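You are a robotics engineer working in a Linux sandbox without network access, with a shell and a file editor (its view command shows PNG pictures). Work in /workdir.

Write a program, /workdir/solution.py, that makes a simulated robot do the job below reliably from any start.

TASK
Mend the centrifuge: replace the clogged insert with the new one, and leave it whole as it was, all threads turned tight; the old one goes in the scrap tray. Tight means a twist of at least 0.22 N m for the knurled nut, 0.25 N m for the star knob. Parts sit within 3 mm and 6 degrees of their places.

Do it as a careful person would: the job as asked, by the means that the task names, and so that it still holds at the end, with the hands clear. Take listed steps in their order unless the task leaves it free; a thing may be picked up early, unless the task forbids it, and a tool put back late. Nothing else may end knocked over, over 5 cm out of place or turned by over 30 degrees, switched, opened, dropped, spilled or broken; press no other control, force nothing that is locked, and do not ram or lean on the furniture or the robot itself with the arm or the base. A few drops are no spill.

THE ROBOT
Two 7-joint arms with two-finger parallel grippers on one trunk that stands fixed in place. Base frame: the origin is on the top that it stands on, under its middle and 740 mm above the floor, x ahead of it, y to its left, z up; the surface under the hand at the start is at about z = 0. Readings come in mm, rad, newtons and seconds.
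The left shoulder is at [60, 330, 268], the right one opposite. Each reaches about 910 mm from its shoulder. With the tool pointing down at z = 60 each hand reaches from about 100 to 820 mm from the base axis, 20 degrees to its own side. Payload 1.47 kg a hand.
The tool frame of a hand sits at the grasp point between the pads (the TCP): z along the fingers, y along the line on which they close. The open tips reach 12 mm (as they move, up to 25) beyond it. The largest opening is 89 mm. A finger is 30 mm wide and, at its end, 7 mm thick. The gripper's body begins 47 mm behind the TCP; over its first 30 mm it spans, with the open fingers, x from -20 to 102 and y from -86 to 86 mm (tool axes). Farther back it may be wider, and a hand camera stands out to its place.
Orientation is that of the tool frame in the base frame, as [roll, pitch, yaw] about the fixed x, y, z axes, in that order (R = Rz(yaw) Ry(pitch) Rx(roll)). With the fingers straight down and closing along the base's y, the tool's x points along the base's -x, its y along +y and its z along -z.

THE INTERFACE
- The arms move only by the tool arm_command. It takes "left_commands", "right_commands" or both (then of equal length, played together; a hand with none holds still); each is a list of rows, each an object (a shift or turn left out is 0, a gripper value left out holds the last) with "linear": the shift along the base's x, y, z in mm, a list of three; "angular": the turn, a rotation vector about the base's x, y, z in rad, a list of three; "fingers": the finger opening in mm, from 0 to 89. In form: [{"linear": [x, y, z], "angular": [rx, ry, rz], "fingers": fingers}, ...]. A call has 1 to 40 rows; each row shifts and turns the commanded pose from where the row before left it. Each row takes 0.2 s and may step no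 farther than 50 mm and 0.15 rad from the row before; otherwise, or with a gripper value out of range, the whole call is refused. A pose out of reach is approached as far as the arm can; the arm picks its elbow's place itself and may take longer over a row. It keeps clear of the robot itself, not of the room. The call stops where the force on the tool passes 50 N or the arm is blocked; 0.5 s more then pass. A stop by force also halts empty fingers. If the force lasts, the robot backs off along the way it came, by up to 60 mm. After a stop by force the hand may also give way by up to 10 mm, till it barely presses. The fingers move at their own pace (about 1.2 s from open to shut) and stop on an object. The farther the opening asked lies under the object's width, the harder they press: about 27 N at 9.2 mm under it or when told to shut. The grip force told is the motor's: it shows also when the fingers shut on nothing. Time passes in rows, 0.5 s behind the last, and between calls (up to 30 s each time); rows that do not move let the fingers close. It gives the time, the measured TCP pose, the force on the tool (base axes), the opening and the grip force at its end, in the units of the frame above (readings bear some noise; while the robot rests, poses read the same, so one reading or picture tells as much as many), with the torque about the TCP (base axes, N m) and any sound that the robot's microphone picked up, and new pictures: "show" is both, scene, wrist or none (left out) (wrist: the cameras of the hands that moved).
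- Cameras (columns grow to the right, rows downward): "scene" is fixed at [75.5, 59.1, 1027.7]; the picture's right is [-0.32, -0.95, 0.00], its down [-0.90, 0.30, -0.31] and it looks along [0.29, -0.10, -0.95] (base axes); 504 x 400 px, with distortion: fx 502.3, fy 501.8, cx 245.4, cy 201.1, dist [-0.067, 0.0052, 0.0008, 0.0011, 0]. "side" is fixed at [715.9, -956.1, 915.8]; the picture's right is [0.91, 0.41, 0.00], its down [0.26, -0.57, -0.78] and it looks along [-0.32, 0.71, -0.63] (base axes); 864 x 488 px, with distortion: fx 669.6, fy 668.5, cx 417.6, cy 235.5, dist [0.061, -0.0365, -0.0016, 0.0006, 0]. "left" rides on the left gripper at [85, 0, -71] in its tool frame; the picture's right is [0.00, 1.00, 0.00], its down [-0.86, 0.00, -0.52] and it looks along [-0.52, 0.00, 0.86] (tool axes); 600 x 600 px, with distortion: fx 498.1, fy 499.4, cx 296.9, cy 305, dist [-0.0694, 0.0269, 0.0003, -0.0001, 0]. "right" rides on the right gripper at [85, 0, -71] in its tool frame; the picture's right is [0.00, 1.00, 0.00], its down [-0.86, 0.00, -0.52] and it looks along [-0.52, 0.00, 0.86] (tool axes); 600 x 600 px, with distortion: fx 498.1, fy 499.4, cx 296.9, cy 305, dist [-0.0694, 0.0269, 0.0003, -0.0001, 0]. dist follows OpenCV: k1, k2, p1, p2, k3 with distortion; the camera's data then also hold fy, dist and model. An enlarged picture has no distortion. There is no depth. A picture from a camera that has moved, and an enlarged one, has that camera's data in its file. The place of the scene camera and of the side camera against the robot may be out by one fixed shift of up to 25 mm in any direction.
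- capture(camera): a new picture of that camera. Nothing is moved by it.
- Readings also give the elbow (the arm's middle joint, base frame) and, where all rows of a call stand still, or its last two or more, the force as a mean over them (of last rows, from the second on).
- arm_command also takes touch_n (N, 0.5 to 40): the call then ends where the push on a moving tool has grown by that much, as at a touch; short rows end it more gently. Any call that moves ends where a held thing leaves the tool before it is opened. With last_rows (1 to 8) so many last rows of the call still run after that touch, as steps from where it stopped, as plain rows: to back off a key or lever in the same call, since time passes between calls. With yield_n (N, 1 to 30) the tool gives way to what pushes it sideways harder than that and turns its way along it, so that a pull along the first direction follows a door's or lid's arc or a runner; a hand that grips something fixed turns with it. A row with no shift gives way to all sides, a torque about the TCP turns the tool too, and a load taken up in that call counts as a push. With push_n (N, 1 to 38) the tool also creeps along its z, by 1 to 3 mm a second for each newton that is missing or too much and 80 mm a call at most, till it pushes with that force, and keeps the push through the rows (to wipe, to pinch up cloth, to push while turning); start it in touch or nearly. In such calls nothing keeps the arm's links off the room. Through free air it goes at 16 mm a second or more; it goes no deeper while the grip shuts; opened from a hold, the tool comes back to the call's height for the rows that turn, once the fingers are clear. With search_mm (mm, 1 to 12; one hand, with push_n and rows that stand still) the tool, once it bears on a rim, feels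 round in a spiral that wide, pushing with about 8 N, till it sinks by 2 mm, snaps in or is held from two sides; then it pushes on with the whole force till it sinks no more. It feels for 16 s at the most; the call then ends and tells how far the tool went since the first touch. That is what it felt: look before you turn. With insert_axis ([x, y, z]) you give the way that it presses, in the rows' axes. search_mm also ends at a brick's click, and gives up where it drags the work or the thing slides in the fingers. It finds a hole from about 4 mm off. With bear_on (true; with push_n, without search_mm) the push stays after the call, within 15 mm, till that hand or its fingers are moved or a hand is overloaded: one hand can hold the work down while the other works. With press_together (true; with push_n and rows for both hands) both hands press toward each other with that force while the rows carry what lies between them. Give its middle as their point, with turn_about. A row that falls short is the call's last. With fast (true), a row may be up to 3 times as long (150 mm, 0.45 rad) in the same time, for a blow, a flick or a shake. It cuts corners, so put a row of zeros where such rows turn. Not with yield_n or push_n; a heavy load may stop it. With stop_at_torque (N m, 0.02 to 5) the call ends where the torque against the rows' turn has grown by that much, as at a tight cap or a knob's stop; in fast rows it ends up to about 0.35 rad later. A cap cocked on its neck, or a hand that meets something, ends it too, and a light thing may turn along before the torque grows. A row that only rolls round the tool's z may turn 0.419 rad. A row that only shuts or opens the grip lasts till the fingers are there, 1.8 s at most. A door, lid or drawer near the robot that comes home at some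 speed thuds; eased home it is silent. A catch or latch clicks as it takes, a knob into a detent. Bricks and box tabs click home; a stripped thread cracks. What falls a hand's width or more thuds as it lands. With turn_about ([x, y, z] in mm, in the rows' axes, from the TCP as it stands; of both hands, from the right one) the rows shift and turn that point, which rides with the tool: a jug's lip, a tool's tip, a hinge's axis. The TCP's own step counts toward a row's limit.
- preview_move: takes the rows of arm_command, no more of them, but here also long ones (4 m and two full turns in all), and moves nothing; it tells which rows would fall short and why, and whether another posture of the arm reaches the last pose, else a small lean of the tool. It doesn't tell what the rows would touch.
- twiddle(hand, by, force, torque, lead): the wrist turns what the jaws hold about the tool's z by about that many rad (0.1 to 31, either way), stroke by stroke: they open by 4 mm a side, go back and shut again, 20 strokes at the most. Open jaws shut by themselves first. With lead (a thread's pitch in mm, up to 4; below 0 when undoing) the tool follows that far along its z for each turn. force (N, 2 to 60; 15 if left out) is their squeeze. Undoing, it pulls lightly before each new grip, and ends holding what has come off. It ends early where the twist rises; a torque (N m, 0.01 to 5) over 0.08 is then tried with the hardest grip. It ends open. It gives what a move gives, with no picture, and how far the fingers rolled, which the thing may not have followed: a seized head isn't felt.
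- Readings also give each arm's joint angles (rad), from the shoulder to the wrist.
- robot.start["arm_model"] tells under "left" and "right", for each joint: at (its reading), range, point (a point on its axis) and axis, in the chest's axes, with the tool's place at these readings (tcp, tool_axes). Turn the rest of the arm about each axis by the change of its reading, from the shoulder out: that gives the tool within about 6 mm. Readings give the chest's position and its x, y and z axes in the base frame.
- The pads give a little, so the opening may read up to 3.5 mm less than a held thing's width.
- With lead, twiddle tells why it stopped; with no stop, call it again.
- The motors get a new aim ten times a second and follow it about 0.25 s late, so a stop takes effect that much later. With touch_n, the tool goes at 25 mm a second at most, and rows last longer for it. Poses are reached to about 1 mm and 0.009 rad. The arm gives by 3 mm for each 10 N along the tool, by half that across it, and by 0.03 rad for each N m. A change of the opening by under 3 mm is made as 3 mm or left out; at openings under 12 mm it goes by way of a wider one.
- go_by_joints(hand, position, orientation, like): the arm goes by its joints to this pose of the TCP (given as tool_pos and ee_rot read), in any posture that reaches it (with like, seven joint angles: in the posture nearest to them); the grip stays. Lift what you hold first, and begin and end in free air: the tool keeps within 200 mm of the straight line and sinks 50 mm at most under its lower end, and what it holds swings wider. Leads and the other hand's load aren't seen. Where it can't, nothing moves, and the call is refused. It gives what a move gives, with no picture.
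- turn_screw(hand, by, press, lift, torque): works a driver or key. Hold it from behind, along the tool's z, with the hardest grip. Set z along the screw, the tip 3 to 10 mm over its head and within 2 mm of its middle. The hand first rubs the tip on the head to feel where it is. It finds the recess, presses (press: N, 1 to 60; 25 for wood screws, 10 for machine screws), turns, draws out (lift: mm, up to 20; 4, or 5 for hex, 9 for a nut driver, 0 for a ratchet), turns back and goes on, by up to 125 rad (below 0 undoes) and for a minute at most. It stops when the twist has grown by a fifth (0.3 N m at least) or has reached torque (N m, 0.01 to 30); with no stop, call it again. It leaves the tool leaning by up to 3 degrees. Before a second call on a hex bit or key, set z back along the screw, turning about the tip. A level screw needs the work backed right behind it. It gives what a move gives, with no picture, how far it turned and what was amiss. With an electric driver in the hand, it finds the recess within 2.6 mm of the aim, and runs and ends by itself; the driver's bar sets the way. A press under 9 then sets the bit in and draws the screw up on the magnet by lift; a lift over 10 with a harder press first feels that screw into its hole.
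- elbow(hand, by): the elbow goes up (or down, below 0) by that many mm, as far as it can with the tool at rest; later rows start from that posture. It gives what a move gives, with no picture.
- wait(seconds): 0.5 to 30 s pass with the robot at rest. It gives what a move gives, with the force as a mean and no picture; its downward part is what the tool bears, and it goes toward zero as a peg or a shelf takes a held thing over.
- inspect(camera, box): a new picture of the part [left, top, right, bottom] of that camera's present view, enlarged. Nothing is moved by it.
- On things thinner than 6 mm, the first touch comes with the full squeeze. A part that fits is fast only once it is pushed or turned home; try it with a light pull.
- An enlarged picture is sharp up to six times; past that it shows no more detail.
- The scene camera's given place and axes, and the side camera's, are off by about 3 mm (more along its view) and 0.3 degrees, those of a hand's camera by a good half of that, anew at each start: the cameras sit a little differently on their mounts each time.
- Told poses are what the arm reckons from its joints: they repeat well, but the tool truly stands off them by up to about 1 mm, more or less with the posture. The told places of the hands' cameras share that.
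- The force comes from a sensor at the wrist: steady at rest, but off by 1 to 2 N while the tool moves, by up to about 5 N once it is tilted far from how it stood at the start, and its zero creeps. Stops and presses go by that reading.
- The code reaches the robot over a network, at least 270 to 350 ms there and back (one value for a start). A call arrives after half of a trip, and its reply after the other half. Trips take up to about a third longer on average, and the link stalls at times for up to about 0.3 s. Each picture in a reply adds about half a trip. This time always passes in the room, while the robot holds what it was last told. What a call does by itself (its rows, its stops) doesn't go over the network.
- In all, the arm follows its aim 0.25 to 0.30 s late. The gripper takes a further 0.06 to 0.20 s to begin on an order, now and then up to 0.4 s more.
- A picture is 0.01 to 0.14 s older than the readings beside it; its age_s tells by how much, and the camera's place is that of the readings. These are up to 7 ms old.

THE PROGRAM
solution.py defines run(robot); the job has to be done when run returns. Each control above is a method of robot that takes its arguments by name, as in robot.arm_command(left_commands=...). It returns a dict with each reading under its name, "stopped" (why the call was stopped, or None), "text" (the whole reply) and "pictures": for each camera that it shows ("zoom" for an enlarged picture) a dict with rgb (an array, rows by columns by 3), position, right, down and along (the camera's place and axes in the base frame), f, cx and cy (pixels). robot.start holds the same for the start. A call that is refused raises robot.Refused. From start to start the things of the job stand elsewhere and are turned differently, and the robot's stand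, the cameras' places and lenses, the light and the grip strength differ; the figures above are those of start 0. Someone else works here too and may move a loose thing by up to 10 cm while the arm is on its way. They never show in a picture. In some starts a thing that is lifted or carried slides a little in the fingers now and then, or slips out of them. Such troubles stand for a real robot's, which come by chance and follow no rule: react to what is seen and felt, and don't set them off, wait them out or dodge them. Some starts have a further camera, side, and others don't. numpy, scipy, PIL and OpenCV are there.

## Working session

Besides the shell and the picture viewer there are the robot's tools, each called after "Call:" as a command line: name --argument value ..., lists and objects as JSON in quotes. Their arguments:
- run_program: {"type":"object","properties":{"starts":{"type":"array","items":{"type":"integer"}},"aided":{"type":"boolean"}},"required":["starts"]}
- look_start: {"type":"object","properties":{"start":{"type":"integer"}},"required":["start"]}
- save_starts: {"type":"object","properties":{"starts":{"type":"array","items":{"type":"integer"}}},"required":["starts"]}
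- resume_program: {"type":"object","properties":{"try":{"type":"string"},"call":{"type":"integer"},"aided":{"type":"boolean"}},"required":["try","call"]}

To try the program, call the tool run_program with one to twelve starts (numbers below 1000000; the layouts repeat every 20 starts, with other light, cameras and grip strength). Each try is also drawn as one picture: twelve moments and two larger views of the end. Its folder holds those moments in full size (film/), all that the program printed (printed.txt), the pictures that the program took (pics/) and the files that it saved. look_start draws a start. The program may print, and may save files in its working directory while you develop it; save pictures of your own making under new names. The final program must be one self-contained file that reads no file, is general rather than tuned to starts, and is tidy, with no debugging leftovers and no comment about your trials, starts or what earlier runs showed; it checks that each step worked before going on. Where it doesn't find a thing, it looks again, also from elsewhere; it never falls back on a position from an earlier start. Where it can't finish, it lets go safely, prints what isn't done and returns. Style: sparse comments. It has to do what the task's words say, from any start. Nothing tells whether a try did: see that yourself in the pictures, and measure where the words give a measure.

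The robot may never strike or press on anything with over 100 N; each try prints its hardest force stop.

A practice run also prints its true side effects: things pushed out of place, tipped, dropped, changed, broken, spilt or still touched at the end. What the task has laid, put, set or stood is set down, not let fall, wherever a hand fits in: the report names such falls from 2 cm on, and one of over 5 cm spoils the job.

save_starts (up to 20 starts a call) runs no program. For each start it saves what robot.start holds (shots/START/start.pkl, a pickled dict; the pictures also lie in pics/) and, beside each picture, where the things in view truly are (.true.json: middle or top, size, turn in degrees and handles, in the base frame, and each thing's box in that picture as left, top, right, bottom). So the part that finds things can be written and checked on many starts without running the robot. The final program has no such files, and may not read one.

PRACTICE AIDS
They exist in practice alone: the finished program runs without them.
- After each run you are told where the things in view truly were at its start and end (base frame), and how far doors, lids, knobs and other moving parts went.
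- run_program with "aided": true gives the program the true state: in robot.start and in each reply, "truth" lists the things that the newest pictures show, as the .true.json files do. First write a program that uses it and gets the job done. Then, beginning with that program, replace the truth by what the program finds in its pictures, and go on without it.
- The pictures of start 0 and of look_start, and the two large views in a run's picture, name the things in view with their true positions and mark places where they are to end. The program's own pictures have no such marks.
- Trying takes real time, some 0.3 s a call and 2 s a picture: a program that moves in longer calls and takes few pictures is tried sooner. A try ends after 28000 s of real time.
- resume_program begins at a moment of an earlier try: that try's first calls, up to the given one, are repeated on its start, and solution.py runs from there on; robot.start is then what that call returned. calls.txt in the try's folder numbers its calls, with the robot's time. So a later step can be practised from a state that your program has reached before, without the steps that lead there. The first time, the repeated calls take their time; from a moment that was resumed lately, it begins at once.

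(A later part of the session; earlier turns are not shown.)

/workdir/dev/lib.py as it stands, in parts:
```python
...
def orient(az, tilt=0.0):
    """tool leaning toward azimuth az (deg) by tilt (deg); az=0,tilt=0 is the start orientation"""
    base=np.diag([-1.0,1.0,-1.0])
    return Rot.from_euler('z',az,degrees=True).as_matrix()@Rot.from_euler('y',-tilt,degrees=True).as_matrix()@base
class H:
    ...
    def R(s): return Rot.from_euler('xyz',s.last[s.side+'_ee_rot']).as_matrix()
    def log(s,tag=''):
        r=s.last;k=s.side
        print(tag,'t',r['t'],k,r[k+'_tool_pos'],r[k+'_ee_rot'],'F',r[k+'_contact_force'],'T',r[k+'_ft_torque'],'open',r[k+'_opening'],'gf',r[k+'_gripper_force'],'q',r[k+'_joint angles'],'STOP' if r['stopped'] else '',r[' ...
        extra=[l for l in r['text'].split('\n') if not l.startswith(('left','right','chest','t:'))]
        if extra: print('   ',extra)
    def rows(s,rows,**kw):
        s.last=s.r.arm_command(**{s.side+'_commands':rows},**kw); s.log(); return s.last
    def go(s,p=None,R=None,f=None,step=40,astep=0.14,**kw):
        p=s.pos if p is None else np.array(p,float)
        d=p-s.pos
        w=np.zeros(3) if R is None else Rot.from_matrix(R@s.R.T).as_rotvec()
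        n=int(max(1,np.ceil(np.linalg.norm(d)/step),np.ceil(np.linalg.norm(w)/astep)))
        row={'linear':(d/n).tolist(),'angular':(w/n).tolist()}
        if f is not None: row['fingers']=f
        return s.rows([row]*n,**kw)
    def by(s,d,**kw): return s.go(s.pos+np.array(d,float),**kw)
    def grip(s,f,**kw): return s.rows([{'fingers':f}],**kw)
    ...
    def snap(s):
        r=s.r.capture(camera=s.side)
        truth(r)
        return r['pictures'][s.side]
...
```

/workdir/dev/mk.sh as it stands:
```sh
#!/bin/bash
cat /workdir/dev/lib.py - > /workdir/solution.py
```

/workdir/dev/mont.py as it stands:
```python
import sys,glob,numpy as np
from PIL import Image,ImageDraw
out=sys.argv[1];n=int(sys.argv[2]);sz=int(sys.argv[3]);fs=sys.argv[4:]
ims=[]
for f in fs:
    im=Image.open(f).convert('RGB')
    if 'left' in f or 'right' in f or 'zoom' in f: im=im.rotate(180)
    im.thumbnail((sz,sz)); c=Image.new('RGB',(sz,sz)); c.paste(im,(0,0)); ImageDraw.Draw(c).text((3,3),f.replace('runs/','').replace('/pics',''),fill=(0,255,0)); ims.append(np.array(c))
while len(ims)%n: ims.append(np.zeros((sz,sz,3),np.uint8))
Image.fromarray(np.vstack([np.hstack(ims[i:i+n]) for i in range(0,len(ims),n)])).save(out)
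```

Call:
resume_program --try "005_start0" --call 32 --aided true

```text
start 0: the program ran to its end; ended at 300 s after 35 calls; force stops 0; side effects: none; picture: runs/006_start0/film.png
truly, at the start (base frame, mm): new insert middle [356.0, 94.0, 27.0], turned 122.0 degrees; outer cover middle [370.0, -50.0, 99.0], turned -90.0 degrees; star knob middle [370.0, -50.0, 180.0], turned -90.0 degrees; scrap tray top [283.0, -279.0, 4.0], turned -51.0 degrees; leaflet middle [618.0, 104.0, 133.0], turned -73.0 degrees; scrap tray middle [283.0, -279.0, 15.0], turned -51.0 degrees
truly, at the end (base frame, mm): new insert middle [356.0, 94.0, 27.0], turned 122.0 degrees; rotor cover middle [370.0, -50.0, 80.0], turned -90.0 degrees; thrust collar middle [500.0, -171.0, 6.0], turned -90.0 degrees; outer cover middle [216.0, -120.0, 71.0], turned -90.0 degrees; knurled nut middle [370.0, -50.0, 128.0], turned -90.0 degrees; star knob middle [430.0, -202.0, 11.0], turned 91.0 degrees; scrap tray top [283.0, -279.0, 4.0], turned -51.0 degrees; leaflet middle [618.0, 104.0, 133.0], turned -73.0 degrees; scrap tray middle [283.0, -279.0, 15.0], turned -51.0 degrees
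.2, 0.6] T [-0.02, -0.07, -0.01] open 69.5 gf 0.0 q [2.32, -0.887, -1.244, 2.162, -0.833, 1.431, -2.524]  
NEXT {'name': 'thrust collar', 'centre': [370.0, -50.0, 141.0], 'size': [29.0, 29.0, 12.0], 'yaw': -90.0, 'tilt': 0, 'foot_top_z': [135.0, 147.0]}
 t 280.6 right [369.8, -49.3, 161.2] [-3.14, -0.005, -2.358] F [-0.1, -0.2, 0.4] T [0.04, -0.02, 0.0] open 44.9 gf 0.1 q [2.347, -0.913, -1.372, 2.257, -0.934, 1.307, -2.484]  
 t 282.3 right [369.9, -49.3, 161.5] [-3.14, -0.005, -2.358] F [-0.3, -0.4, 0.7] T [0.06, -0.04, 0.0] open 28.9 gf 26.3 q [2.346, -0.913, -1.37, 2.258, -0.934, 1.306, -2.484]  
 t 285.8 right [370.0, -50.1, 240.4] [-3.14, -0.003, -2.358] F [-0.3, -0.3, 0.0] T [0.04, -0.06, -0.01] open 28.9 gf 26.8 q [2.314, -0.883, -1.201, 2.129, -0.81, 1.477, -2.529]  
 t 287.7 right [501.1, -170.3, 239.5] [-3.14, -0.005, -2.358] F [-0.1, 0.0, 0.4] T [0.0, -0.03, 0.0] open 28.9 gf 26.5 q [2.162, -0.979, -1.318, 1.937, -0.934, 1.569, -2.892]  
 t 289.6 right [499.2, -170.1, 44.7] [-3.14, -0.005, -2.358] F [-0.1, -0.4, 0.1] T [0.05, -0.02, 0.0] open 28.9 gf 27.1 q [2.234, -1.14, -1.71, 2.143, -1.267, 1.236, -2.773]  
 t 291.6 right [500.7, -170.4, 26.4] [-3.14, -0.003, -2.358] F [-0.2, 0.3, 1.1] T [0.03, -0.06, 0.0] open 28.9 gf 26.9 q [2.248, -1.171, -1.747, 2.138, -1.312, 1.222, -2.761] STOP stopped in row 6 (right hand): the force on the tool changed by as much as was asked; the commanded pose now lies on the row's line, as far along as the tool got
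    ["stopped in row 6 (right hand): the force on the tool changed by as much as was asked; the commanded pose now lies on the row's line, as far along as the tool got"]
 t 293.2 right [499.5, -170.1, 26.4] [-3.14, -0.003, -2.358] F [-0.2, 0.0, 0.6] T [0.0, -0.03, -0.01] open 60.1 gf 0.1 q [2.248, -1.171, -1.747, 2.142, -1.312, 1.222, -2.759]  
 t 294.5 right [499.9, -169.5, 86.7] [-3.139, -0.002, -2.358] F [-0.2, 0.1, 0.8] T [-0.02, -0.03, 0.0] open 60.1 gf 0.0 q [2.201, -1.105, -1.611, 2.131, -1.189, 1.302, -2.798]  
    T {'name': 'thrust collar', 'centre': [500.0, -171.0, 6.0], 'size': [29.0, 29.0, 12.0], 'yaw': -90.0, 'tilt': 0, 'foot_top_z': [0.0, 12.0]}
 t 296.7 right [499.8, -170.2, 236.5] [-3.14, -0.002, -2.358] F [0.0, 0.0, 0.9] T [0.01, -0.01, 0.0] open 60.1 gf 0.2 q [2.154, -0.974, -1.321, 1.95, -0.932, 1.555, -2.89]  
 t 298.6 right [369.9, -49.6, 220.1] [-3.136, -0.004, -2.36] F [-0.5, 0.1, 0.4] T [0.0, -0.08, 0.0] open 60.1 gf 0.0 q [2.321, -0.897, -1.239, 2.168, -0.843, 1.436, -2.513]
```

```bash
cd /workdir; D=$(ls -d runs/* | tail -1); cat $D/printed.txt | cut -c1-220; tail -1 $D/calls.txt; python3 dev/mont.py pics/a.png 4 500 $(ls $D/pics/*.png | tail -n +2)
```

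```text
 t 257.5 right [370.7, -49.9, 180.9] [-3.14, -0.004, -2.356] F [-0.1, 0.1, 0.9] T [-0.01, -0.03, 0.0] open 60.1 gf 0.0 q [2.33, -0.908, -1.323, 2.232, -0.902, 1.346, -2.499]  
 t 259.7 right [370.7, -49.8, 181.2] [-3.14, -0.002, -2.356] F [-0.3, -0.1, 0.8] T [0.03, -0.01, -0.02] open 42.0 gf 26.3 q [2.328, -0.909, -1.321, 2.234, -0.902, 1.346, -2.499]  
    T {'name': 'new insert', 'centre': [356.0, 94.0, 27.0], 'size': [64.0, 64.0, 54.0], 'yaw': 122.0, 'tilt': 0, 'foot_top_z': [0.0, 54.0]}
    T {'name': 'outer cover', 'centre': [370.0, -50.0, 99.0], 'size': [96.0, 96.0, 141.0], 'yaw': -90.0, 'tilt': 0, 'foot_top_z': [28.0, 169.0]}
    T {'name': 'star knob', 'centre': [430.0, -202.0, 11.0], 'size': [49.0, 43.0, 22.0], 'yaw': 91.0, 'tilt': 0, 'foot_top_z': [0.0, 22.0]}
 t 261.9 right [370.3, -50.4, 200.7] [3.141, -0.002, -2.356] F [-0.3, 0.0, -3.0] T [0.03, -0.04, -0.01] open 42.0 gf 26.9 q [2.316, -0.899, -1.278, 2.204, -0.867, 1.386, -2.513]  
 t 264.1 right [370.1, -49.7, 355.7] [-3.14, -0.002, -2.356] F [0.0, 0.1, -2.9] T [0.0, -0.01, 0.0] open 42.0 gf 26.3 q [2.349, -0.782, -1.066, 1.836, -0.674, 1.716, -2.601]  
 t 265.6 right [370.3, -49.8, 355.2] [-3.14, -0.002, -2.356] F [-0.1, -0.1, -2.8] T [0.03, -0.01, -0.01] open 42.0 gf 26.2 q [2.349, -0.782, -1.066, 1.838, -0.674, 1.714, -2.601]  
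    T {'name': 'rotor cover', 'centre': [370.0, -50.0, 80.0], 'size': [73.0, 73.0, 84.0], 'yaw': -90.0, 'tilt': 0, 'foot_top_z': [38.0, 122.0]}
    T {'name': 'thrust collar', 'centre': [370.0, -50.0, 141.0], 'size': [29.0, 29.0, 12.0], 'yaw': -90.0, 'tilt': 0, 'foot_top_z': [135.0, 147.0]}
    T {'name': 'outer cover', 'centre': [370.0, -50.0, 273.0], 'size': [96.0, 96.0, 141.0], 'yaw': -90.0, 'tilt': 0, 'foot_top_z': [202.0, 343.0]}
    T {'name': 'knurled nut', 'centre': [370.0, -50.0, 128.0], 'size': [37.0, 37.0, 13.0], 'yaw': -90.0, 'tilt': 0, 'foot_top_z': [122.0, 135.0]}
 t 267.9 right [215.3, -119.9, 355.1] [-3.14, -0.002, -2.356] F [-0.2, 0.0, -2.8] T [0.02, -0.01, -0.01] open 42.0 gf 26.5 q [2.086, -1.028, -0.59, 2.246, -0.511, 1.806, -2.304]  
 t 269.8 right [214.6, -119.6, 165.6] [-3.14, 0.0, -2.356] F [-0.2, -0.1, -2.8] T [0.02, -0.03, -0.01] open 42.0 gf 26.8 q [1.988, -1.145, -0.918, 2.747, -0.824, 1.403, -2.255]  
 t 271.8 right [215.7, -119.6, 153.1] [3.14, 0.002, -2.358] F [-0.1, 0.2, -1.9] T [0.03, -0.05, -0.01] open 42.0 gf 27.0 q [1.974, -1.134, -0.951, 2.772, -0.855, 1.365, -2.257] STOP stopped in row 6 (right hand): the for
    ["stopped in row 6 (right hand): the force on the tool changed by as much as was asked; the commanded pose now lies on the row's line, as far along as the tool got"]
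 t 273.2 right [214.9, -119.9, 153.6] [-3.14, -0.004, -2.358] F [-0.2, -0.1, 0.9] T [0.02, -0.04, 0.0] open 69.5 gf 0.0 q [1.979, -1.129, -0.949, 2.766, -0.848, 1.368, -2.255]  
 t 274.5 right [214.7, -120.4, 213.1] [-3.14, -0.002, -2.358] F [-0.3, -0.1, 0.6] T [0.03, -0.05, -0.01] open 69.5 gf 0.1 q [2.002, -1.15, -0.798, 2.648, -0.714, 1.517, -2.271]  
    T {'name': 'outer cover', 'centre': [216.0, -120.0, 71.0], 'size': [96.0, 96.0, 141.0], 'yaw': -90.0, 'tilt': 0, 'foot_top_z': [0.0, 141.0]}
 t 276.9 right [370.2, -49.5, 220.0] [-3.14, -0.009, -2.358] F [-0.4, 0.2, 0.6] T [-0.02, -0.07, -0.01] open 69.5 gf 0.0 q [2.32, -0.887, -1.244, 2.162, -0.833, 1.431, -2.524]  
NEXT {'name': 'thrust collar', 'centre': [370.0, -50.0, 141.0], 'size': [29.0, 29.0, 12.0], 'yaw': -90.0, 'tilt': 0, 'foot_top_z': [135.0, 147.0]}
 t 280.6 right [369.8, -49.3, 161.2] [-3.14, -0.005, -2.358] F [-0.1, -0.2, 0.4] T [0.04, -0.02, 0.0] open 44.9 gf 0.1 q [2.347, -0.913, -1.372, 2.257, -0.934, 1.307, -2.484]  
 t 282.3 right [369.9, -49.3, 161.5] [-3.14, -0.005, -2.358] F [-0.3, -0.4, 0.7] T [0.06, -0.04, 0.0] open 28.9 gf 26.3 q [2.346, -0.913, -1.37, 2.258, -0.934, 1.306, -2.484]  
 t 285.8 right [370.0, -50.1, 240.4] [-3.14, -0.003, -2.358] F [-0.3, -0.3, 0.0] T [0.04, -0.06, -0.01] open 28.9 gf 26.8 q [2.314, -0.883, -1.201, 2.129, -0.81, 1.477, -2.529]  
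 t 287.7 right [501.1, -170.3, 239.5] [-3.14, -0.005, -2.358] F [-0.1, 0.0, 0.4] T [0.0, -0.03, 0.0] open 28.9 gf 26.5 q [2.162, -0.979, -1.318, 1.937, -0.934, 1.569, -2.892]  
 t 289.6 right [499.2, -170.1, 44.7] [-3.14, -0.005, -2.358] F [-0.1, -0.4, 0.1] T [0.05, -0.02, 0.0] open 28.9 gf 27.1 q [2.234, -1.14, -1.71, 2.143, -1.267, 1.236, -2.773]  
 t 291.6 right [500.7, -170.4, 26.4] [-3.14, -0.003, -2.358] F [-0.2, 0.3, 1.1] T [0.03, -0.06, 0.0] open 28.9 gf 26.9 q [2.248, -1.171, -1.747, 2.138, -1.312, 1.222, -2.761] STOP stopped in row 6 (right hand): the force
    ["stopped in row 6 (right hand): the force on the tool changed by as much as was asked; the commanded pose now lies on the row's line, as far along as the tool got"]
 t 293.2 right [499.5, -170.1, 26.4] [-3.14, -0.003, -2.358] F [-0.2, 0.0, 0.6] T [0.0, -0.03, -0.01] open 60.1 gf 0.1 q [2.248, -1.171, -1.747, 2.142, -1.312, 1.222, -2.759]  
 t 294.5 right [499.9, -169.5, 86.7] [-3.139, -0.002, -2.358] F [-0.2, 0.1, 0.8] T [-0.02, -0.03, 0.0] open 60.1 gf 0.0 q [2.201, -1.105, -1.611, 2.131, -1.189, 1.302, -2.798]  
    T {'name': 'thrust collar', 'centre': [500.0, -171.0, 6.0], 'size': [29.0, 29.0, 12.0], 'yaw': -90.0, 'tilt': 0, 'foot_top_z': [0.0, 12.0]}
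 t 296.7 right [499.8, -170.2, 236.5] [-3.14, -0.002, -2.358] F [0.0, 0.0, 0.9] T [0.01, -0.01, 0.0] open 60.1 gf 0.2 q [2.154, -0.974, -1.321, 1.95, -0.932, 1.555, -2.89]  
 t 298.6 right [369.9, -49.6, 220.1] [-3.136, -0.004, -2.36] F [-0.5, 0.1, 0.4] T [0.0, -0.08, 0.0] open 60.1 gf 0.0 q [2.321, -0.897, -1.239, 2.168, -0.843, 1.436, -2.513]  
67 299.9 s capture
```

View /workdir/pics/a.png

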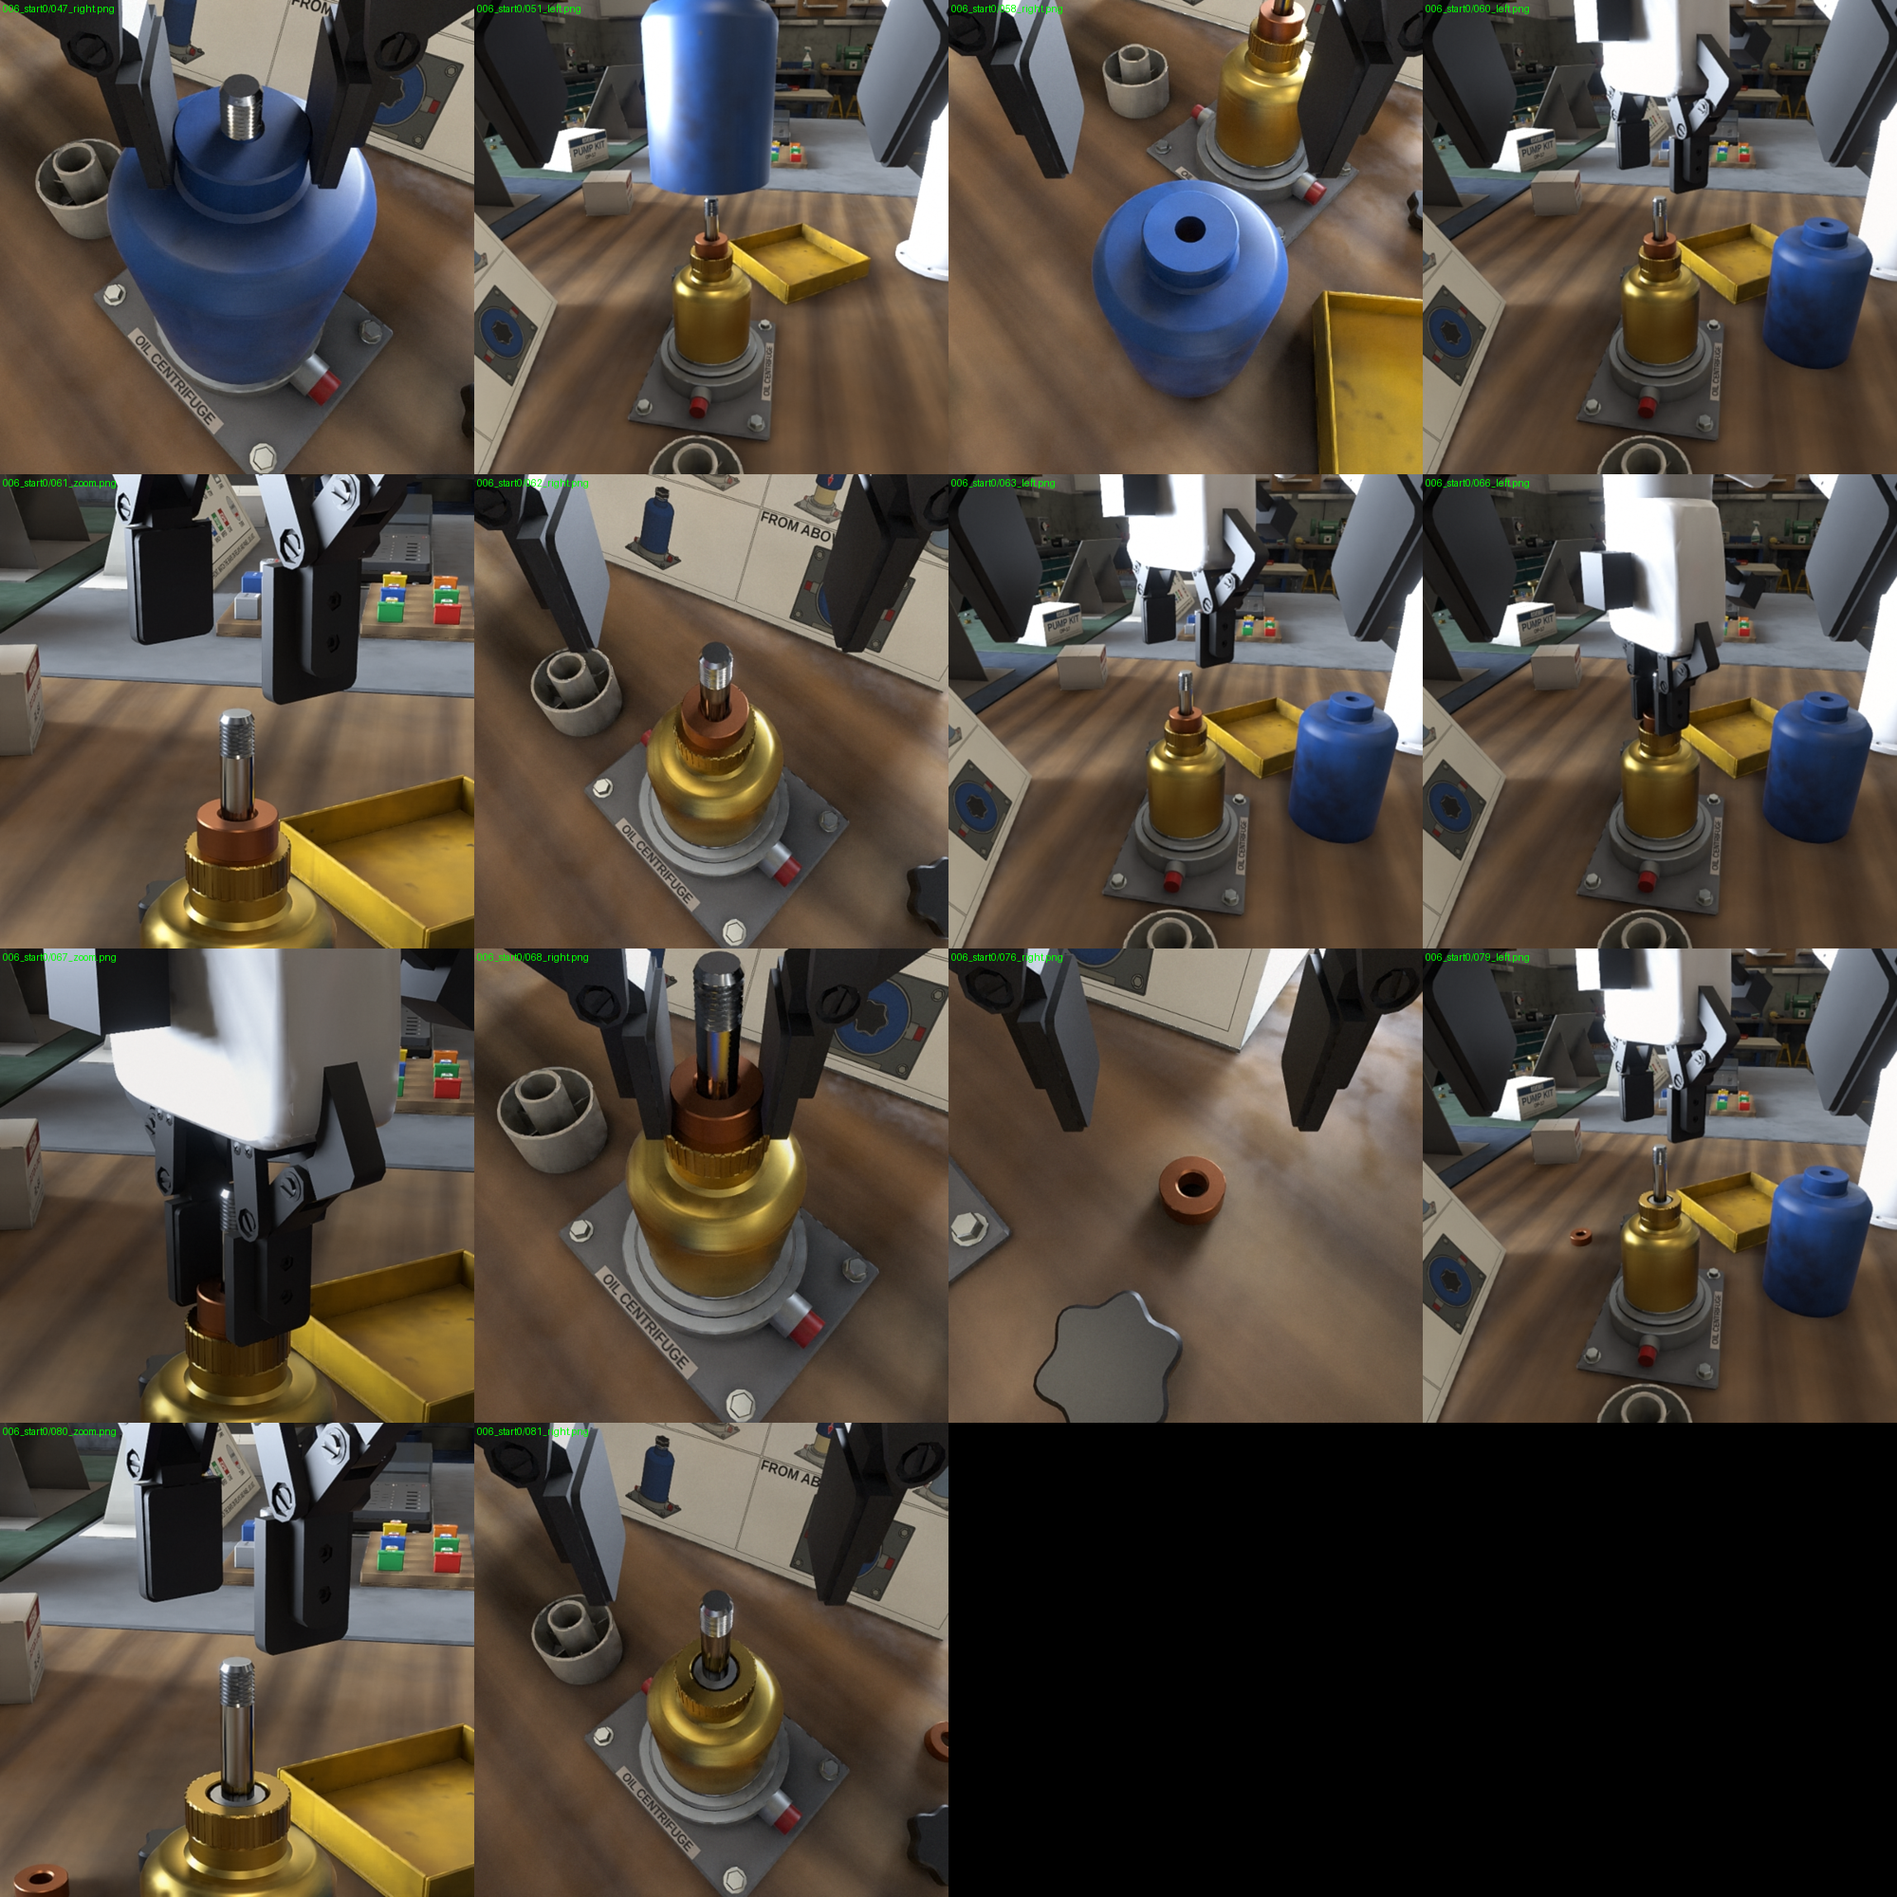

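```bash
cd /workdir/dev; python3 - <<'E'
s=open('lib.py').read()
s=s.replace("r['stopped'] or '')","(r['stopped'] or '')[:70])").replace("if not l.startswith(('left','right','chest','t:'))","if not l.startswith(('left','right','chest','t:','stopped'))")
open('lib.py','w').write(s)
E
./mk.sh <<'E'
def run(robot):
    L=H(robot,'left');Rr=H(robot,'right')
    C=np.array([370,-50,0.])
    def look():
        robot.inspect(camera='left',box=[180,260,420,500]); Rr.snap()
    def roll(a,dz=0,**kw):
        n=int(np.ceil(abs(a)/0.41))
        return Rr.rows([{'angular':(Rr.R[:,2]*-a/n).tolist(),'linear':[0,0,dz/n]}]*n,**kw)
    Rr.go(C+[0,0,149],orient(45),f=50,step=15)
    z=149
    for i in range(9):
        roll(-5.2)
        Rr.go(C+[0,0,z],Rot.from_rotvec([0,0,-5.2]).as_matrix()@orient(45))
        Rr.grip(0)
        roll(5.2,1.25); z+=1.25
        r=Rr.rows([{'linear':[0,0,1.0]}]*2+[{}]*2)
        Rr.snap()
        if r['right_contact_force'][2]>-2: break
        Rr.rows([{'linear':[0,0,-2.0]},{'fingers':50}])
    Rr.go(C+[0,0,240],orient(45),step=15)
    Rr.go([480,-260,240]); Rr.go([480,-260,45]); Rr.go([480,-260,15],touch_n=5,step=5); Rr.grip(60); Rr.by([0,0,60]); Rr.snap(); Rr.by([0,0,150])
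    Rr.go(C+[0,0,220]); look()
    Rr.go(C+[0,0,141],f=55,step=15); Rr.grip(0); look()
    Rr.by([0,0,20],step=5); Rr.go(C+[0,0,305],step=20); Rr.rows([{}]*3); L.snap()
    Rr.go([230,10,305]); Rr.go([230,10,120]); Rr.go([230,10,90],touch_n=5,step=5); Rr.grip(60); Rr.by([0,0,60]); Rr.snap(); Rr.by([0,0,80])
    Rr.go(C+[0,0,220]); L.snap(); look()
E
```

```text
(no output)
```

Call:
resume_program --try "006_start0" --call 67 --aided true

```text
start 0: the program ran to its end; ended at 451 s after 86 calls; force stops 0; side effects: none; picture: runs/007_start0/film.png
truly, at the start (base frame, mm): new insert middle [356.0, 94.0, 27.0], turned 122.0 degrees; outer cover middle [370.0, -50.0, 99.0], turned -90.0 degrees; star knob middle [370.0, -50.0, 180.0], turned -90.0 degrees; scrap tray top [283.0, -279.0, 4.0], turned -51.0 degrees; leaflet middle [618.0, 104.0, 133.0], turned -73.0 degrees; scrap tray middle [283.0, -279.0, 15.0], turned -51.0 degrees
truly, at the end (base frame, mm): new insert middle [356.0, 94.0, 27.0], turned 122.0 degrees; separator cone middle [370.0, -50.0, 96.0], turned -90.0 degrees; rotor cover middle [231.0, 10.0, 42.0], turned -90.0 degrees; thrust collar middle [500.0, -171.0, 6.0], turned -90.0 degrees; outer cover middle [216.0, -120.0, 71.0], turned -90.0 degrees; knurled nut middle [480.0, -260.0, 7.0], turned 132.0 degrees; star knob middle [430.0, -202.0, 11.0], turned 91.0 degrees; clogged insert middle [370.0, -50.0, 67.0], turned -90.0 degrees; scrap tray top [283.0, -279.0, 4.0], turned -51.0 degrees; leaflet middle [618.0, 104.0, 133.0], turned -73.0 degrees; scrap tray middle [283.0, -279.0, 15.0], turned -51.0 degrees
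] open 36.0 gf 27.0 q [2.321, -0.815, -1.429, 2.302, -0.894, 1.175, -2.527]  
 t 433.0 right [370.0, -51.0, 161.4] [3.14, 0.003, -2.358] F [-1.1, 0.1, -0.4] T [0.01, -0.07, -0.01] open 36.0 gf 27.2 q [2.299, -0.81, -1.375, 2.279, -0.859, 1.218, -2.541]  
 t 435.5 right [369.9, -50.1, 305.4] [3.142, 0.004, -2.356] F [-0.5, -0.1, -0.3] T [0.02, -0.08, -0.01] open 36.0 gf 27.1 q [2.251, -0.752, -1.107, 1.995, -0.658, 1.546, -2.627]  
 t 437.1 right [370.1, -50.1, 305.0] [3.14, 0.004, -2.356] F [-0.4, 0.0, -0.5] T [0.0, -0.07, -0.01] open 36.0 gf 26.8 q [2.251, -0.752, -1.107, 1.997, -0.658, 1.545, -2.627]  
    T {'name': 'separator cone', 'centre': [370.0, -50.0, 96.0], 'size': [60.0, 57.0, 22.0], 'yaw': -90.0, 'tilt': 0, 'foot_top_z': [85.0, 107.0]}
    T {'name': 'rotor cover', 'centre': [371.0, -50.0, 244.0], 'size': [73.0, 73.0, 84.0], 'yaw': -90.0, 'tilt': 0, 'foot_top_z': [202.0, 286.0]}
    T {'name': 'clogged insert', 'centre': [370.0, -50.0, 67.0], 'size': [64.0, 64.0, 54.0], 'yaw': -90.0, 'tilt': 0, 'foot_top_z': [40.0, 94.0]}
 t 439.2 right [229.8, 9.8, 305.1] [3.142, 0.004, -2.356] F [-0.2, -0.1, -0.1] T [0.02, -0.04, -0.01] open 36.0 gf 26.8 q [2.342, -0.677, -0.923, 2.128, -0.527, 1.477, -2.332]  
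 t 441.1 right [230.9, 9.1, 120.3] [3.14, 0.004, -2.358] F [-0.4, -0.3, -0.3] T [0.05, -0.05, -0.01] open 36.0 gf 26.5 q [2.471, -0.562, -1.339, 2.482, -0.703, 0.932, -2.288]  
 t 443.1 right [229.9, 9.8, 103.0] [-3.141, 0.004, -2.356] F [-0.5, -0.4, 1.0] T [0.02, -0.07, 0.0] open 36.0 gf 26.3 q [2.524, -0.532, -1.414, 2.499, -0.716, 0.871, -2.285] STOP stopped in row 6 (right hand): the force on the tool changed by as muc
 t 444.8 right [229.9, 9.8, 103.0] [3.14, 0.004, -2.356] F [-0.4, 0.0, 0.8] T [0.0, -0.05, -0.01] open 60.5 gf 0.1 q [2.524, -0.532, -1.415, 2.498, -0.714, 0.871, -2.285]  
 t 446.1 right [229.8, 10.1, 163.6] [3.138, 0.005, -2.356] F [-0.4, 0.1, 0.9] T [-0.01, -0.06, -0.02] open 60.5 gf 0.1 q [2.381, -0.611, -1.182, 2.429, -0.651, 1.066, -2.304]  
    T {'name': 'rotor cover', 'centre': [231.0, 10.0, 42.0], 'size': [73.0, 73.0, 84.0], 'yaw': -90.0, 'tilt': 0, 'foot_top_z': [0.0, 84.0]}
 t 447.8 right [229.4, 10.4, 243.2] [3.138, 0.005, -2.356] F [-0.6, 0.2, 0.8] T [-0.02, -0.09, -0.02] open 60.5 gf 0.1 q [2.334, -0.677, -1.005, 2.283, -0.579, 1.307, -2.316]  
 t 449.5 right [370.6, -50.8, 219.6] [3.138, 0.002, -2.357] F [-0.4, 0.3, 0.7] T [-0.04, -0.07, -0.02] open 60.5 gf 0.0 q [2.236, -0.756, -1.241, 2.19, -0.73, 1.325, -2.609]
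```

```bash
cd /workdir; D=$(ls -d runs/* | tail -1); cat $D/printed.txt | sed 's/ q \[.*, \([^,]*\)\]/ q7 \1/' | cut -c1-170 | head -70; tail -1 $D/calls.txt; python3 dev/mont.py pics/a.png 4 450 $(ls $D/pics/*.png | tail -n 8)
```

```text
 t 302.1 right [370.2, -49.8, 148.6] [3.141, -0.002, -2.358] F [-0.2, -0.1, 0.8] T [0.03, -0.03, -0.01] open 50.1 gf 0.0 q7 -2.48  
 t 305.6 right [370.6, -49.9, 148.8] [3.142, 0.005, -1.275] F [-0.4, 0.2, 0.7] T [-0.03, -0.06, -0.01] open 50.1 gf 0.1 q7 2.107  
 t 306.6 right [369.4, -49.4, 148.7] [3.136, -0.002, -1.273] F [-0.2, 0.2, 0.6] T [-0.03, -0.03, -0.01] open 50.1 gf 0.1 q7 2.103  
 t 308.3 right [369.8, -49.3, 148.8] [3.136, -0.002, -1.273] F [1.1, 0.6, 1.1] T [-0.02, 0.02, -0.02] open 36.8 gf 26.4 q7 2.103  
 t 311.8 right [370.2, -49.7, 150.0] [-3.14, -0.003, -2.353] F [-0.1, 2.9, 0.6] T [-0.14, -0.2, -0.05] open 36.8 gf 26.2 q7 -2.475  
 t 313.4 right [370.2, -49.6, 150.1] [-3.14, -0.003, -2.353] F [0.5, 1.9, -2.9] T [0.12, 0.09, -0.03] open 36.8 gf 27.1 q7 -2.477  
    T {'name': 'new insert', 'centre': [356.0, 94.0, 27.0], 'size': [64.0, 64.0, 54.0], 'yaw': 122.0, 'tilt': 0, 'foot_top_z': [0.0, 54.0]}
    T {'name': 'rotor cover', 'centre': [370.0, -50.0, 80.0], 'size': [73.0, 73.0, 84.0], 'yaw': -90.0, 'tilt': 0, 'foot_top_z': [38.0, 122.0]}
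    T {'name': 'outer cover', 'centre': [216.0, -120.0, 71.0], 'size': [96.0, 96.0, 141.0], 'yaw': -90.0, 'tilt': 0, 'foot_top_z': [0.0, 141.0]}
    T {'name': 'knurled nut', 'centre': [370.0, -50.0, 130.0], 'size': [37.0, 37.0, 13.0], 'yaw': -151.0, 'tilt': 0, 'foot_top_z': [123.0, 136.0]}
    T {'name': 'star knob', 'centre': [430.0, -202.0, 11.0], 'size': [49.0, 43.0, 22.0], 'yaw': 91.0, 'tilt': 0, 'foot_top_z': [0.0, 22.0]}
 t 315.6 right [369.8, -50.7, 150.2] [-3.14, -0.003, -2.353] F [-0.3, 0.1, 0.7] T [-0.01, -0.04, -0.01] open 50.1 gf 0.0 q7 -2.477  
 t 319.1 right [369.9, -50.2, 150.4] [3.14, -0.002, -1.272] F [-0.2, 0.3, 1.0] T [-0.04, -0.03, -0.01] open 50.1 gf 0.1 q7 2.108  
 t 320.1 right [370.0, -50.3, 150.5] [3.14, 0.0, -1.267] F [-0.2, 0.1, 0.9] T [-0.01, -0.03, -0.01] open 50.1 gf 0.1 q7 2.103  
 t 321.8 right [370.2, -50.3, 150.6] [3.14, 0.0, -1.267] F [0.2, 0.2, 1.0] T [-0.03, -0.07, 0.01] open 36.4 gf 26.7 q7 2.103  
 t 325.3 right [369.7, -50.0, 151.5] [-3.14, -0.002, -2.349] F [0.2, -1.1, 0.8] T [0.13, 0.18, -0.05] open 36.4 gf 26.5 q7 -2.478  
 t 327.0 right [369.7, -50.1, 151.5] [3.141, -0.002, -2.351] F [0.6, 1.2, -5.3] T [0.02, -0.01, -0.01] open 36.4 gf 26.3 q7 -2.478  
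    T {'name': 'knurled nut', 'centre': [370.0, -50.0, 131.0], 'size': [37.0, 37.0, 13.0], 'yaw': 147.0, 'tilt': 0, 'foot_top_z': [124.0, 137.0]}
 t 329.1 right [369.7, -50.1, 151.5] [3.141, -0.002, -2.351] F [-0.1, 0.2, 0.4] T [-0.03, -0.03, -0.01] open 49.7 gf 0.1 q7 -2.478  
 t 332.6 right [370.1, -49.7, 151.4] [3.141, 0.0, -1.274] F [-0.3, 0.2, 0.5] T [-0.02, -0.05, -0.01] open 49.7 gf 0.0 q7 2.1  
 t 333.6 right [370.3, -49.9, 151.6] [-3.142, 0.0, -1.269] F [-0.1, 0.3, 0.6] T [-0.04, -0.02, -0.01] open 49.7 gf 0.1 q7 2.096  
 t 335.3 right [370.1, -49.9, 151.6] [3.14, 0.0, -1.269] F [-0.7, -0.1, 0.9] T [-0.03, 0.0, -0.01] open 36.8 gf 26.8 q7 2.094  
 t 338.8 right [369.9, -49.9, 152.7] [3.14, -0.002, -2.356] F [-1.3, 0.3, 0.9] T [-0.02, -0.05, -0.02] open 36.8 gf 26.8 q7 -2.475  
 t 340.5 right [369.9, -49.9, 152.8] [3.14, -0.002, -2.356] F [0.4, 1.2, -3.5] T [0.02, -0.04, 0.02] open 36.8 gf 27.0 q7 -2.475  
    T {'name': 'knurled nut', 'centre': [370.0, -50.0, 132.0], 'size': [37.0, 37.0, 13.0], 'yaw': 84.0, 'tilt': 0, 'foot_top_z': [126.0, 139.0]}
 t 342.7 right [369.9, -49.8, 152.8] [3.14, -0.002, -2.356] F [-0.4, 0.0, 0.6] T [0.01, -0.07, -0.01] open 50.1 gf 0.2 q7 -2.475  
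 t 346.1 right [369.6, -50.0, 152.8] [3.14, -0.002, -1.274] F [-0.1, -0.4, 0.4] T [0.06, -0.03, 0.0] open 50.1 gf 0.0 q7 2.114  
 t 347.2 right [369.7, -49.7, 153.0] [-3.141, -0.002, -1.269] F [-0.1, -0.2, 0.9] T [0.04, -0.02, -0.01] open 50.1 gf 0.0 q7 2.108  
 t 349.5 right [369.9, -49.7, 153.1] [-3.141, -0.002, -1.269] F [-0.3, -0.3, 1.1] T [0.04, -0.05, 0.0] open 37.2 gf 26.1 q7 2.108  
 t 352.9 right [370.0, -49.8, 154.2] [-3.14, 0.003, -2.351] F [-1.1, 0.1, 1.0] T [0.02, -0.04, -0.04] open 37.2 gf 26.0 q7 -2.492  
 t 354.6 right [370.0, -49.8, 154.2] [-3.14, 0.003, -2.351] F [0.4, 1.5, -5.2] T [0.0, -0.05, 0.01] open 37.2 gf 26.5 q7 -2.485  
    T {'name': 'knurled nut', 'centre': [370.0, -50.0, 133.0], 'size': [37.0, 37.0, 13.0], 'yaw': 22.0, 'tilt': 0, 'foot_top_z': [127.0, 140.0]}
 t 356.8 right [370.0, -49.7, 154.2] [-3.14, 0.003, -2.351] F [-0.3, 0.0, 0.8] T [0.0, -0.05, -0.01] open 50.1 gf 0.1 q7 -2.485  
 t 360.2 right [370.1, -49.6, 153.7] [-3.138, -0.004, -1.274] F [-0.1, 0.0, 0.7] T [0.0, -0.01, -0.01] open 50.1 gf 0.0 q7 2.121  
 t 361.3 right [370.1, -49.8, 154.9] [3.14, 0.002, -1.271] F [0.1, -0.1, 0.6] T [0.01, 0.01, -0.01] open 50.1 gf 0.1 q7 2.107  
 t 363.0 right [370.1, -49.8, 154.9] [3.14, 0.002, -1.271] F [0.0, 0.1, 0.6] T [0.0, 0.0, -0.01] open 36.8 gf 26.8 q7 2.107  
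 t 366.4 right [369.7, -50.0, 155.9] [3.141, 0.005, -2.347] F [-0.5, 0.5, 1.6] T [-0.03, -0.03, -0.01] open 36.8 gf 26.8 q7 -2.494  
 t 368.1 right [369.7, -50.0, 155.9] [3.142, 0.005, -2.349] F [0.7, 1.7, -5.0] T [-0.02, -0.03, 0.03] open 36.8 gf 27.1 q7 -2.492  
    T {'name': 'knurled nut', 'centre': [370.0, -50.0, 135.0], 'size': [37.0, 37.0, 13.0], 'yaw': -40.0, 'tilt': 0, 'foot_top_z': [128.0, 141.0]}
 t 370.3 right [369.7, -50.5, 155.5] [3.142, 0.005, -2.349] F [-0.3, 0.1, 1.0] T [-0.01, -0.04, -0.01] open 50.1 gf 0.0 q7 -2.492  
 t 373.8 right [370.5, -50.7, 155.8] [-3.136, -0.005, -1.271] F [0.0, 0.1, 0.6] T [-0.02, -0.01, 0.0] open 50.1 gf 0.1 q7 2.112  
 t 374.8 right [369.8, -49.4, 155.5] [3.138, 0.0, -1.274] F [-0.1, 0.3, 0.9] T [-0.04, -0.03, -0.01] open 50.4 gf 0.1 q7 2.103  
 t 376.5 right [370.1, -49.3, 155.5] [3.14, 0.0, -1.274] F [0.4, 0.5, 1.1] T [-0.04, -0.06, 0.01] open 36.4 gf 26.9 q7 2.103  
 t 380.0 right [370.2, -49.8, 156.8] [-3.141, 0.005, -2.354] F [1.7, -1.3, 1.2] T [-0.02, -0.08, 0.02] open 36.4 gf 26.9 q7 -2.51  
 t 381.6 right [370.2, -49.8, 156.8] [3.142, 0.007, -2.354] F [3.3, 0.4, -3.1] T [0.06, -0.06, 0.01] open 36.4 gf 26.8 q7 -2.51  
    T {'name': 'knurled nut', 'centre': [370.0, -50.0, 136.0], 'size': [37.0, 37.0, 13.0], 'yaw': -102.0, 'tilt': 0, 'foot_top_z': [129.0, 142.0]}
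 t 383.8 right [369.8, -49.7, 156.3] [3.142, 0.007, -2.354] F [0.0, -0.1, 0.9] T [0.01, -0.02, -0.01] open 49.7 gf 0.0 q7 -2.508  
 t 387.3 right [369.2, -49.4, 155.9] [-3.136, -0.004, -1.276] F [-0.3, 0.0, 1.1] T [0.01, -0.05, -0.01] open 49.7 gf 0.1 q7 2.108  
 t 388.4 right [370.6, -50.0, 157.2] [3.14, 0.001, -1.272] F [-0.3, -0.2, 0.8] T [0.03, -0.05, -0.01] open 49.7 gf 0.1 q7 2.089  
 t 390.6 right [370.2, -50.1, 157.2] [3.138, 0.001, -1.272] F [-0.4, -0.1, 1.0] T [0.02, -0.05, -0.02] open 36.8 gf 26.3 q7 2.089  
 t 394.0 right [370.2, -49.8, 158.3] [-3.14, -0.002, -2.347] F [-1.8, 1.0, 1.3] T [0.03, -0.07, -0.05] open 36.8 gf 25.8 q7 -2.541  
 t 395.7 right [370.2, -49.8, 158.3] [-3.141, -0.002, -2.349] F [-1.5, 2.8, -3.1] T [0.07, -0.06, 0.0] open 36.8 gf 25.7 q7 -2.541  
    T {'name': 'knurled nut', 'centre': [370.0, -50.0, 137.0], 'size': [37.0, 37.0, 13.0], 'yaw': -166.0, 'tilt': 0, 'foot_top_z': [131.0, 144.0]}
 t 397.9 right [370.6, -50.0, 158.1] [-3.141, -0.002, -2.349] F [-0.4, -0.3, 0.6] T [0.04, -0.06, -0.01] open 49.7 gf 0.0 q7 -2.543  
 t 401.3 right [370.6, -50.8, 158.0] [-3.142, 0.002, -1.274] F [-0.2, -0.1, 0.8] T [0.01, -0.03, -0.01] open 49.7 gf 0.2 q7 2.103  
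 t 402.4 right [369.7, -49.2, 158.1] [3.141, 0.002, -1.269] F [-0.3, -0.1, 0.9] T [0.02, -0.06, -0.01] open 49.7 gf 0.1 q7 2.101  
 t 404.6 right [370.0, -49.5, 158.1] [3.139, -0.002, -1.269] F [1.3, 0.7, 1.3] T [0.0, -0.07, 0.0] open 37.2 gf 27.0 q7 2.1  
 t 408.1 right [370.0, -49.5, 159.2] [-3.14, -0.009, -2.346] F [-0.5, 0.1, 0.5] T [-0.01, -0.08, -0.01] open 37.2 gf 26.8 q7 -2.553  
 t 409.8 right [370.1, -49.8, 161.4] [-3.14, -0.009, -2.349] F [-0.4, 0.2, 0.1] T [-0.02, -0.06, -0.01] open 37.2 gf 27.2 q7 -2.552  
    T {'name': 'knurled nut', 'centre': [370.0, -50.0, 141.0], 'size': [37.0, 37.0, 13.0], 'yaw': 133.0, 'tilt': 0, 'foot_top_z': [134.0, 147.0]}
 t 412.3 right [370.2, -50.1, 240.3] [3.142, 0.004, -2.358] F [-0.1, 0.3, -0.1] T [-0.04, -0.02, -0.01] open 37.2 gf 26.8 q7 -2.594  
 t 414.6 right [479.2, -260.1, 239.4] [3.142, 0.004, -2.358] F [-0.2, 0.0, 0.0] T [0.0, -0.03, 0.0] open 37.2 gf 27.3 q7 -3.028  
 t 416.4 right [480.7, -259.7, 44.7] [3.141, 0.004, -2.356] F [-0.4, 0.0, 0.2] T [0.0, -0.07, -0.01] open 37.2 gf 27.2 q7 -2.915  
 t 418.4 right [480.5, -259.8, 27.0] [3.141, 0.004, -2.356] F [-0.8, -0.4, 1.5] T [0.03, -0.05, -0.01] open 37.2 gf 26.9 q7 -2.902 STOP stopped in row 6 (right hand): the
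 t 420.1 right [480.5, -259.8, 27.0] [3.141, 0.004, -2.356] F [-0.4, -0.2, 1.0] T [0.03, -0.07, -0.01] open 60.5 gf 0.1 q7 -2.902  
 t 421.4 right [480.4, -260.3, 87.3] [-3.142, 0.005, -2.358] F [-0.2, -0.2, 0.8] T [0.02, -0.04, -0.01] open 60.5 gf 0.1 q7 -2.948  
    T {'name': 'thrust collar', 'centre': [500.0, -171.0, 6.0], 'size': [29.0, 29.0, 12.0], 'yaw': -90.0, 'tilt': 0, 'foot_top_z': [0.0, 12.0]}
    T {'name': 'knurled nut', 'centre': [480.0, -260.0, 7.0], 'size': [37.0, 37.0, 13.0], 'yaw': 132.0, 'tilt': 0, 'foot_top_z': [0.0, 13.0]}
 t 423.5 right [480.3, -259.5, 237.7] [3.141, 0.007, -2.356] F [-0.2, 0.0, 0.7] T [0.0, -0.03, -0.01] open 60.5 gf 0.0 q7 -3.032  
 t 425.6 right [369.3, -49.6, 219.2] [-3.14, 0.0, -2.358] F [-0.5, -0.1, 0.7] T [0.02, -0.08, -0.01] open 60.5 gf 0.1 q7 -2.571  
153 450.8 s capture
```

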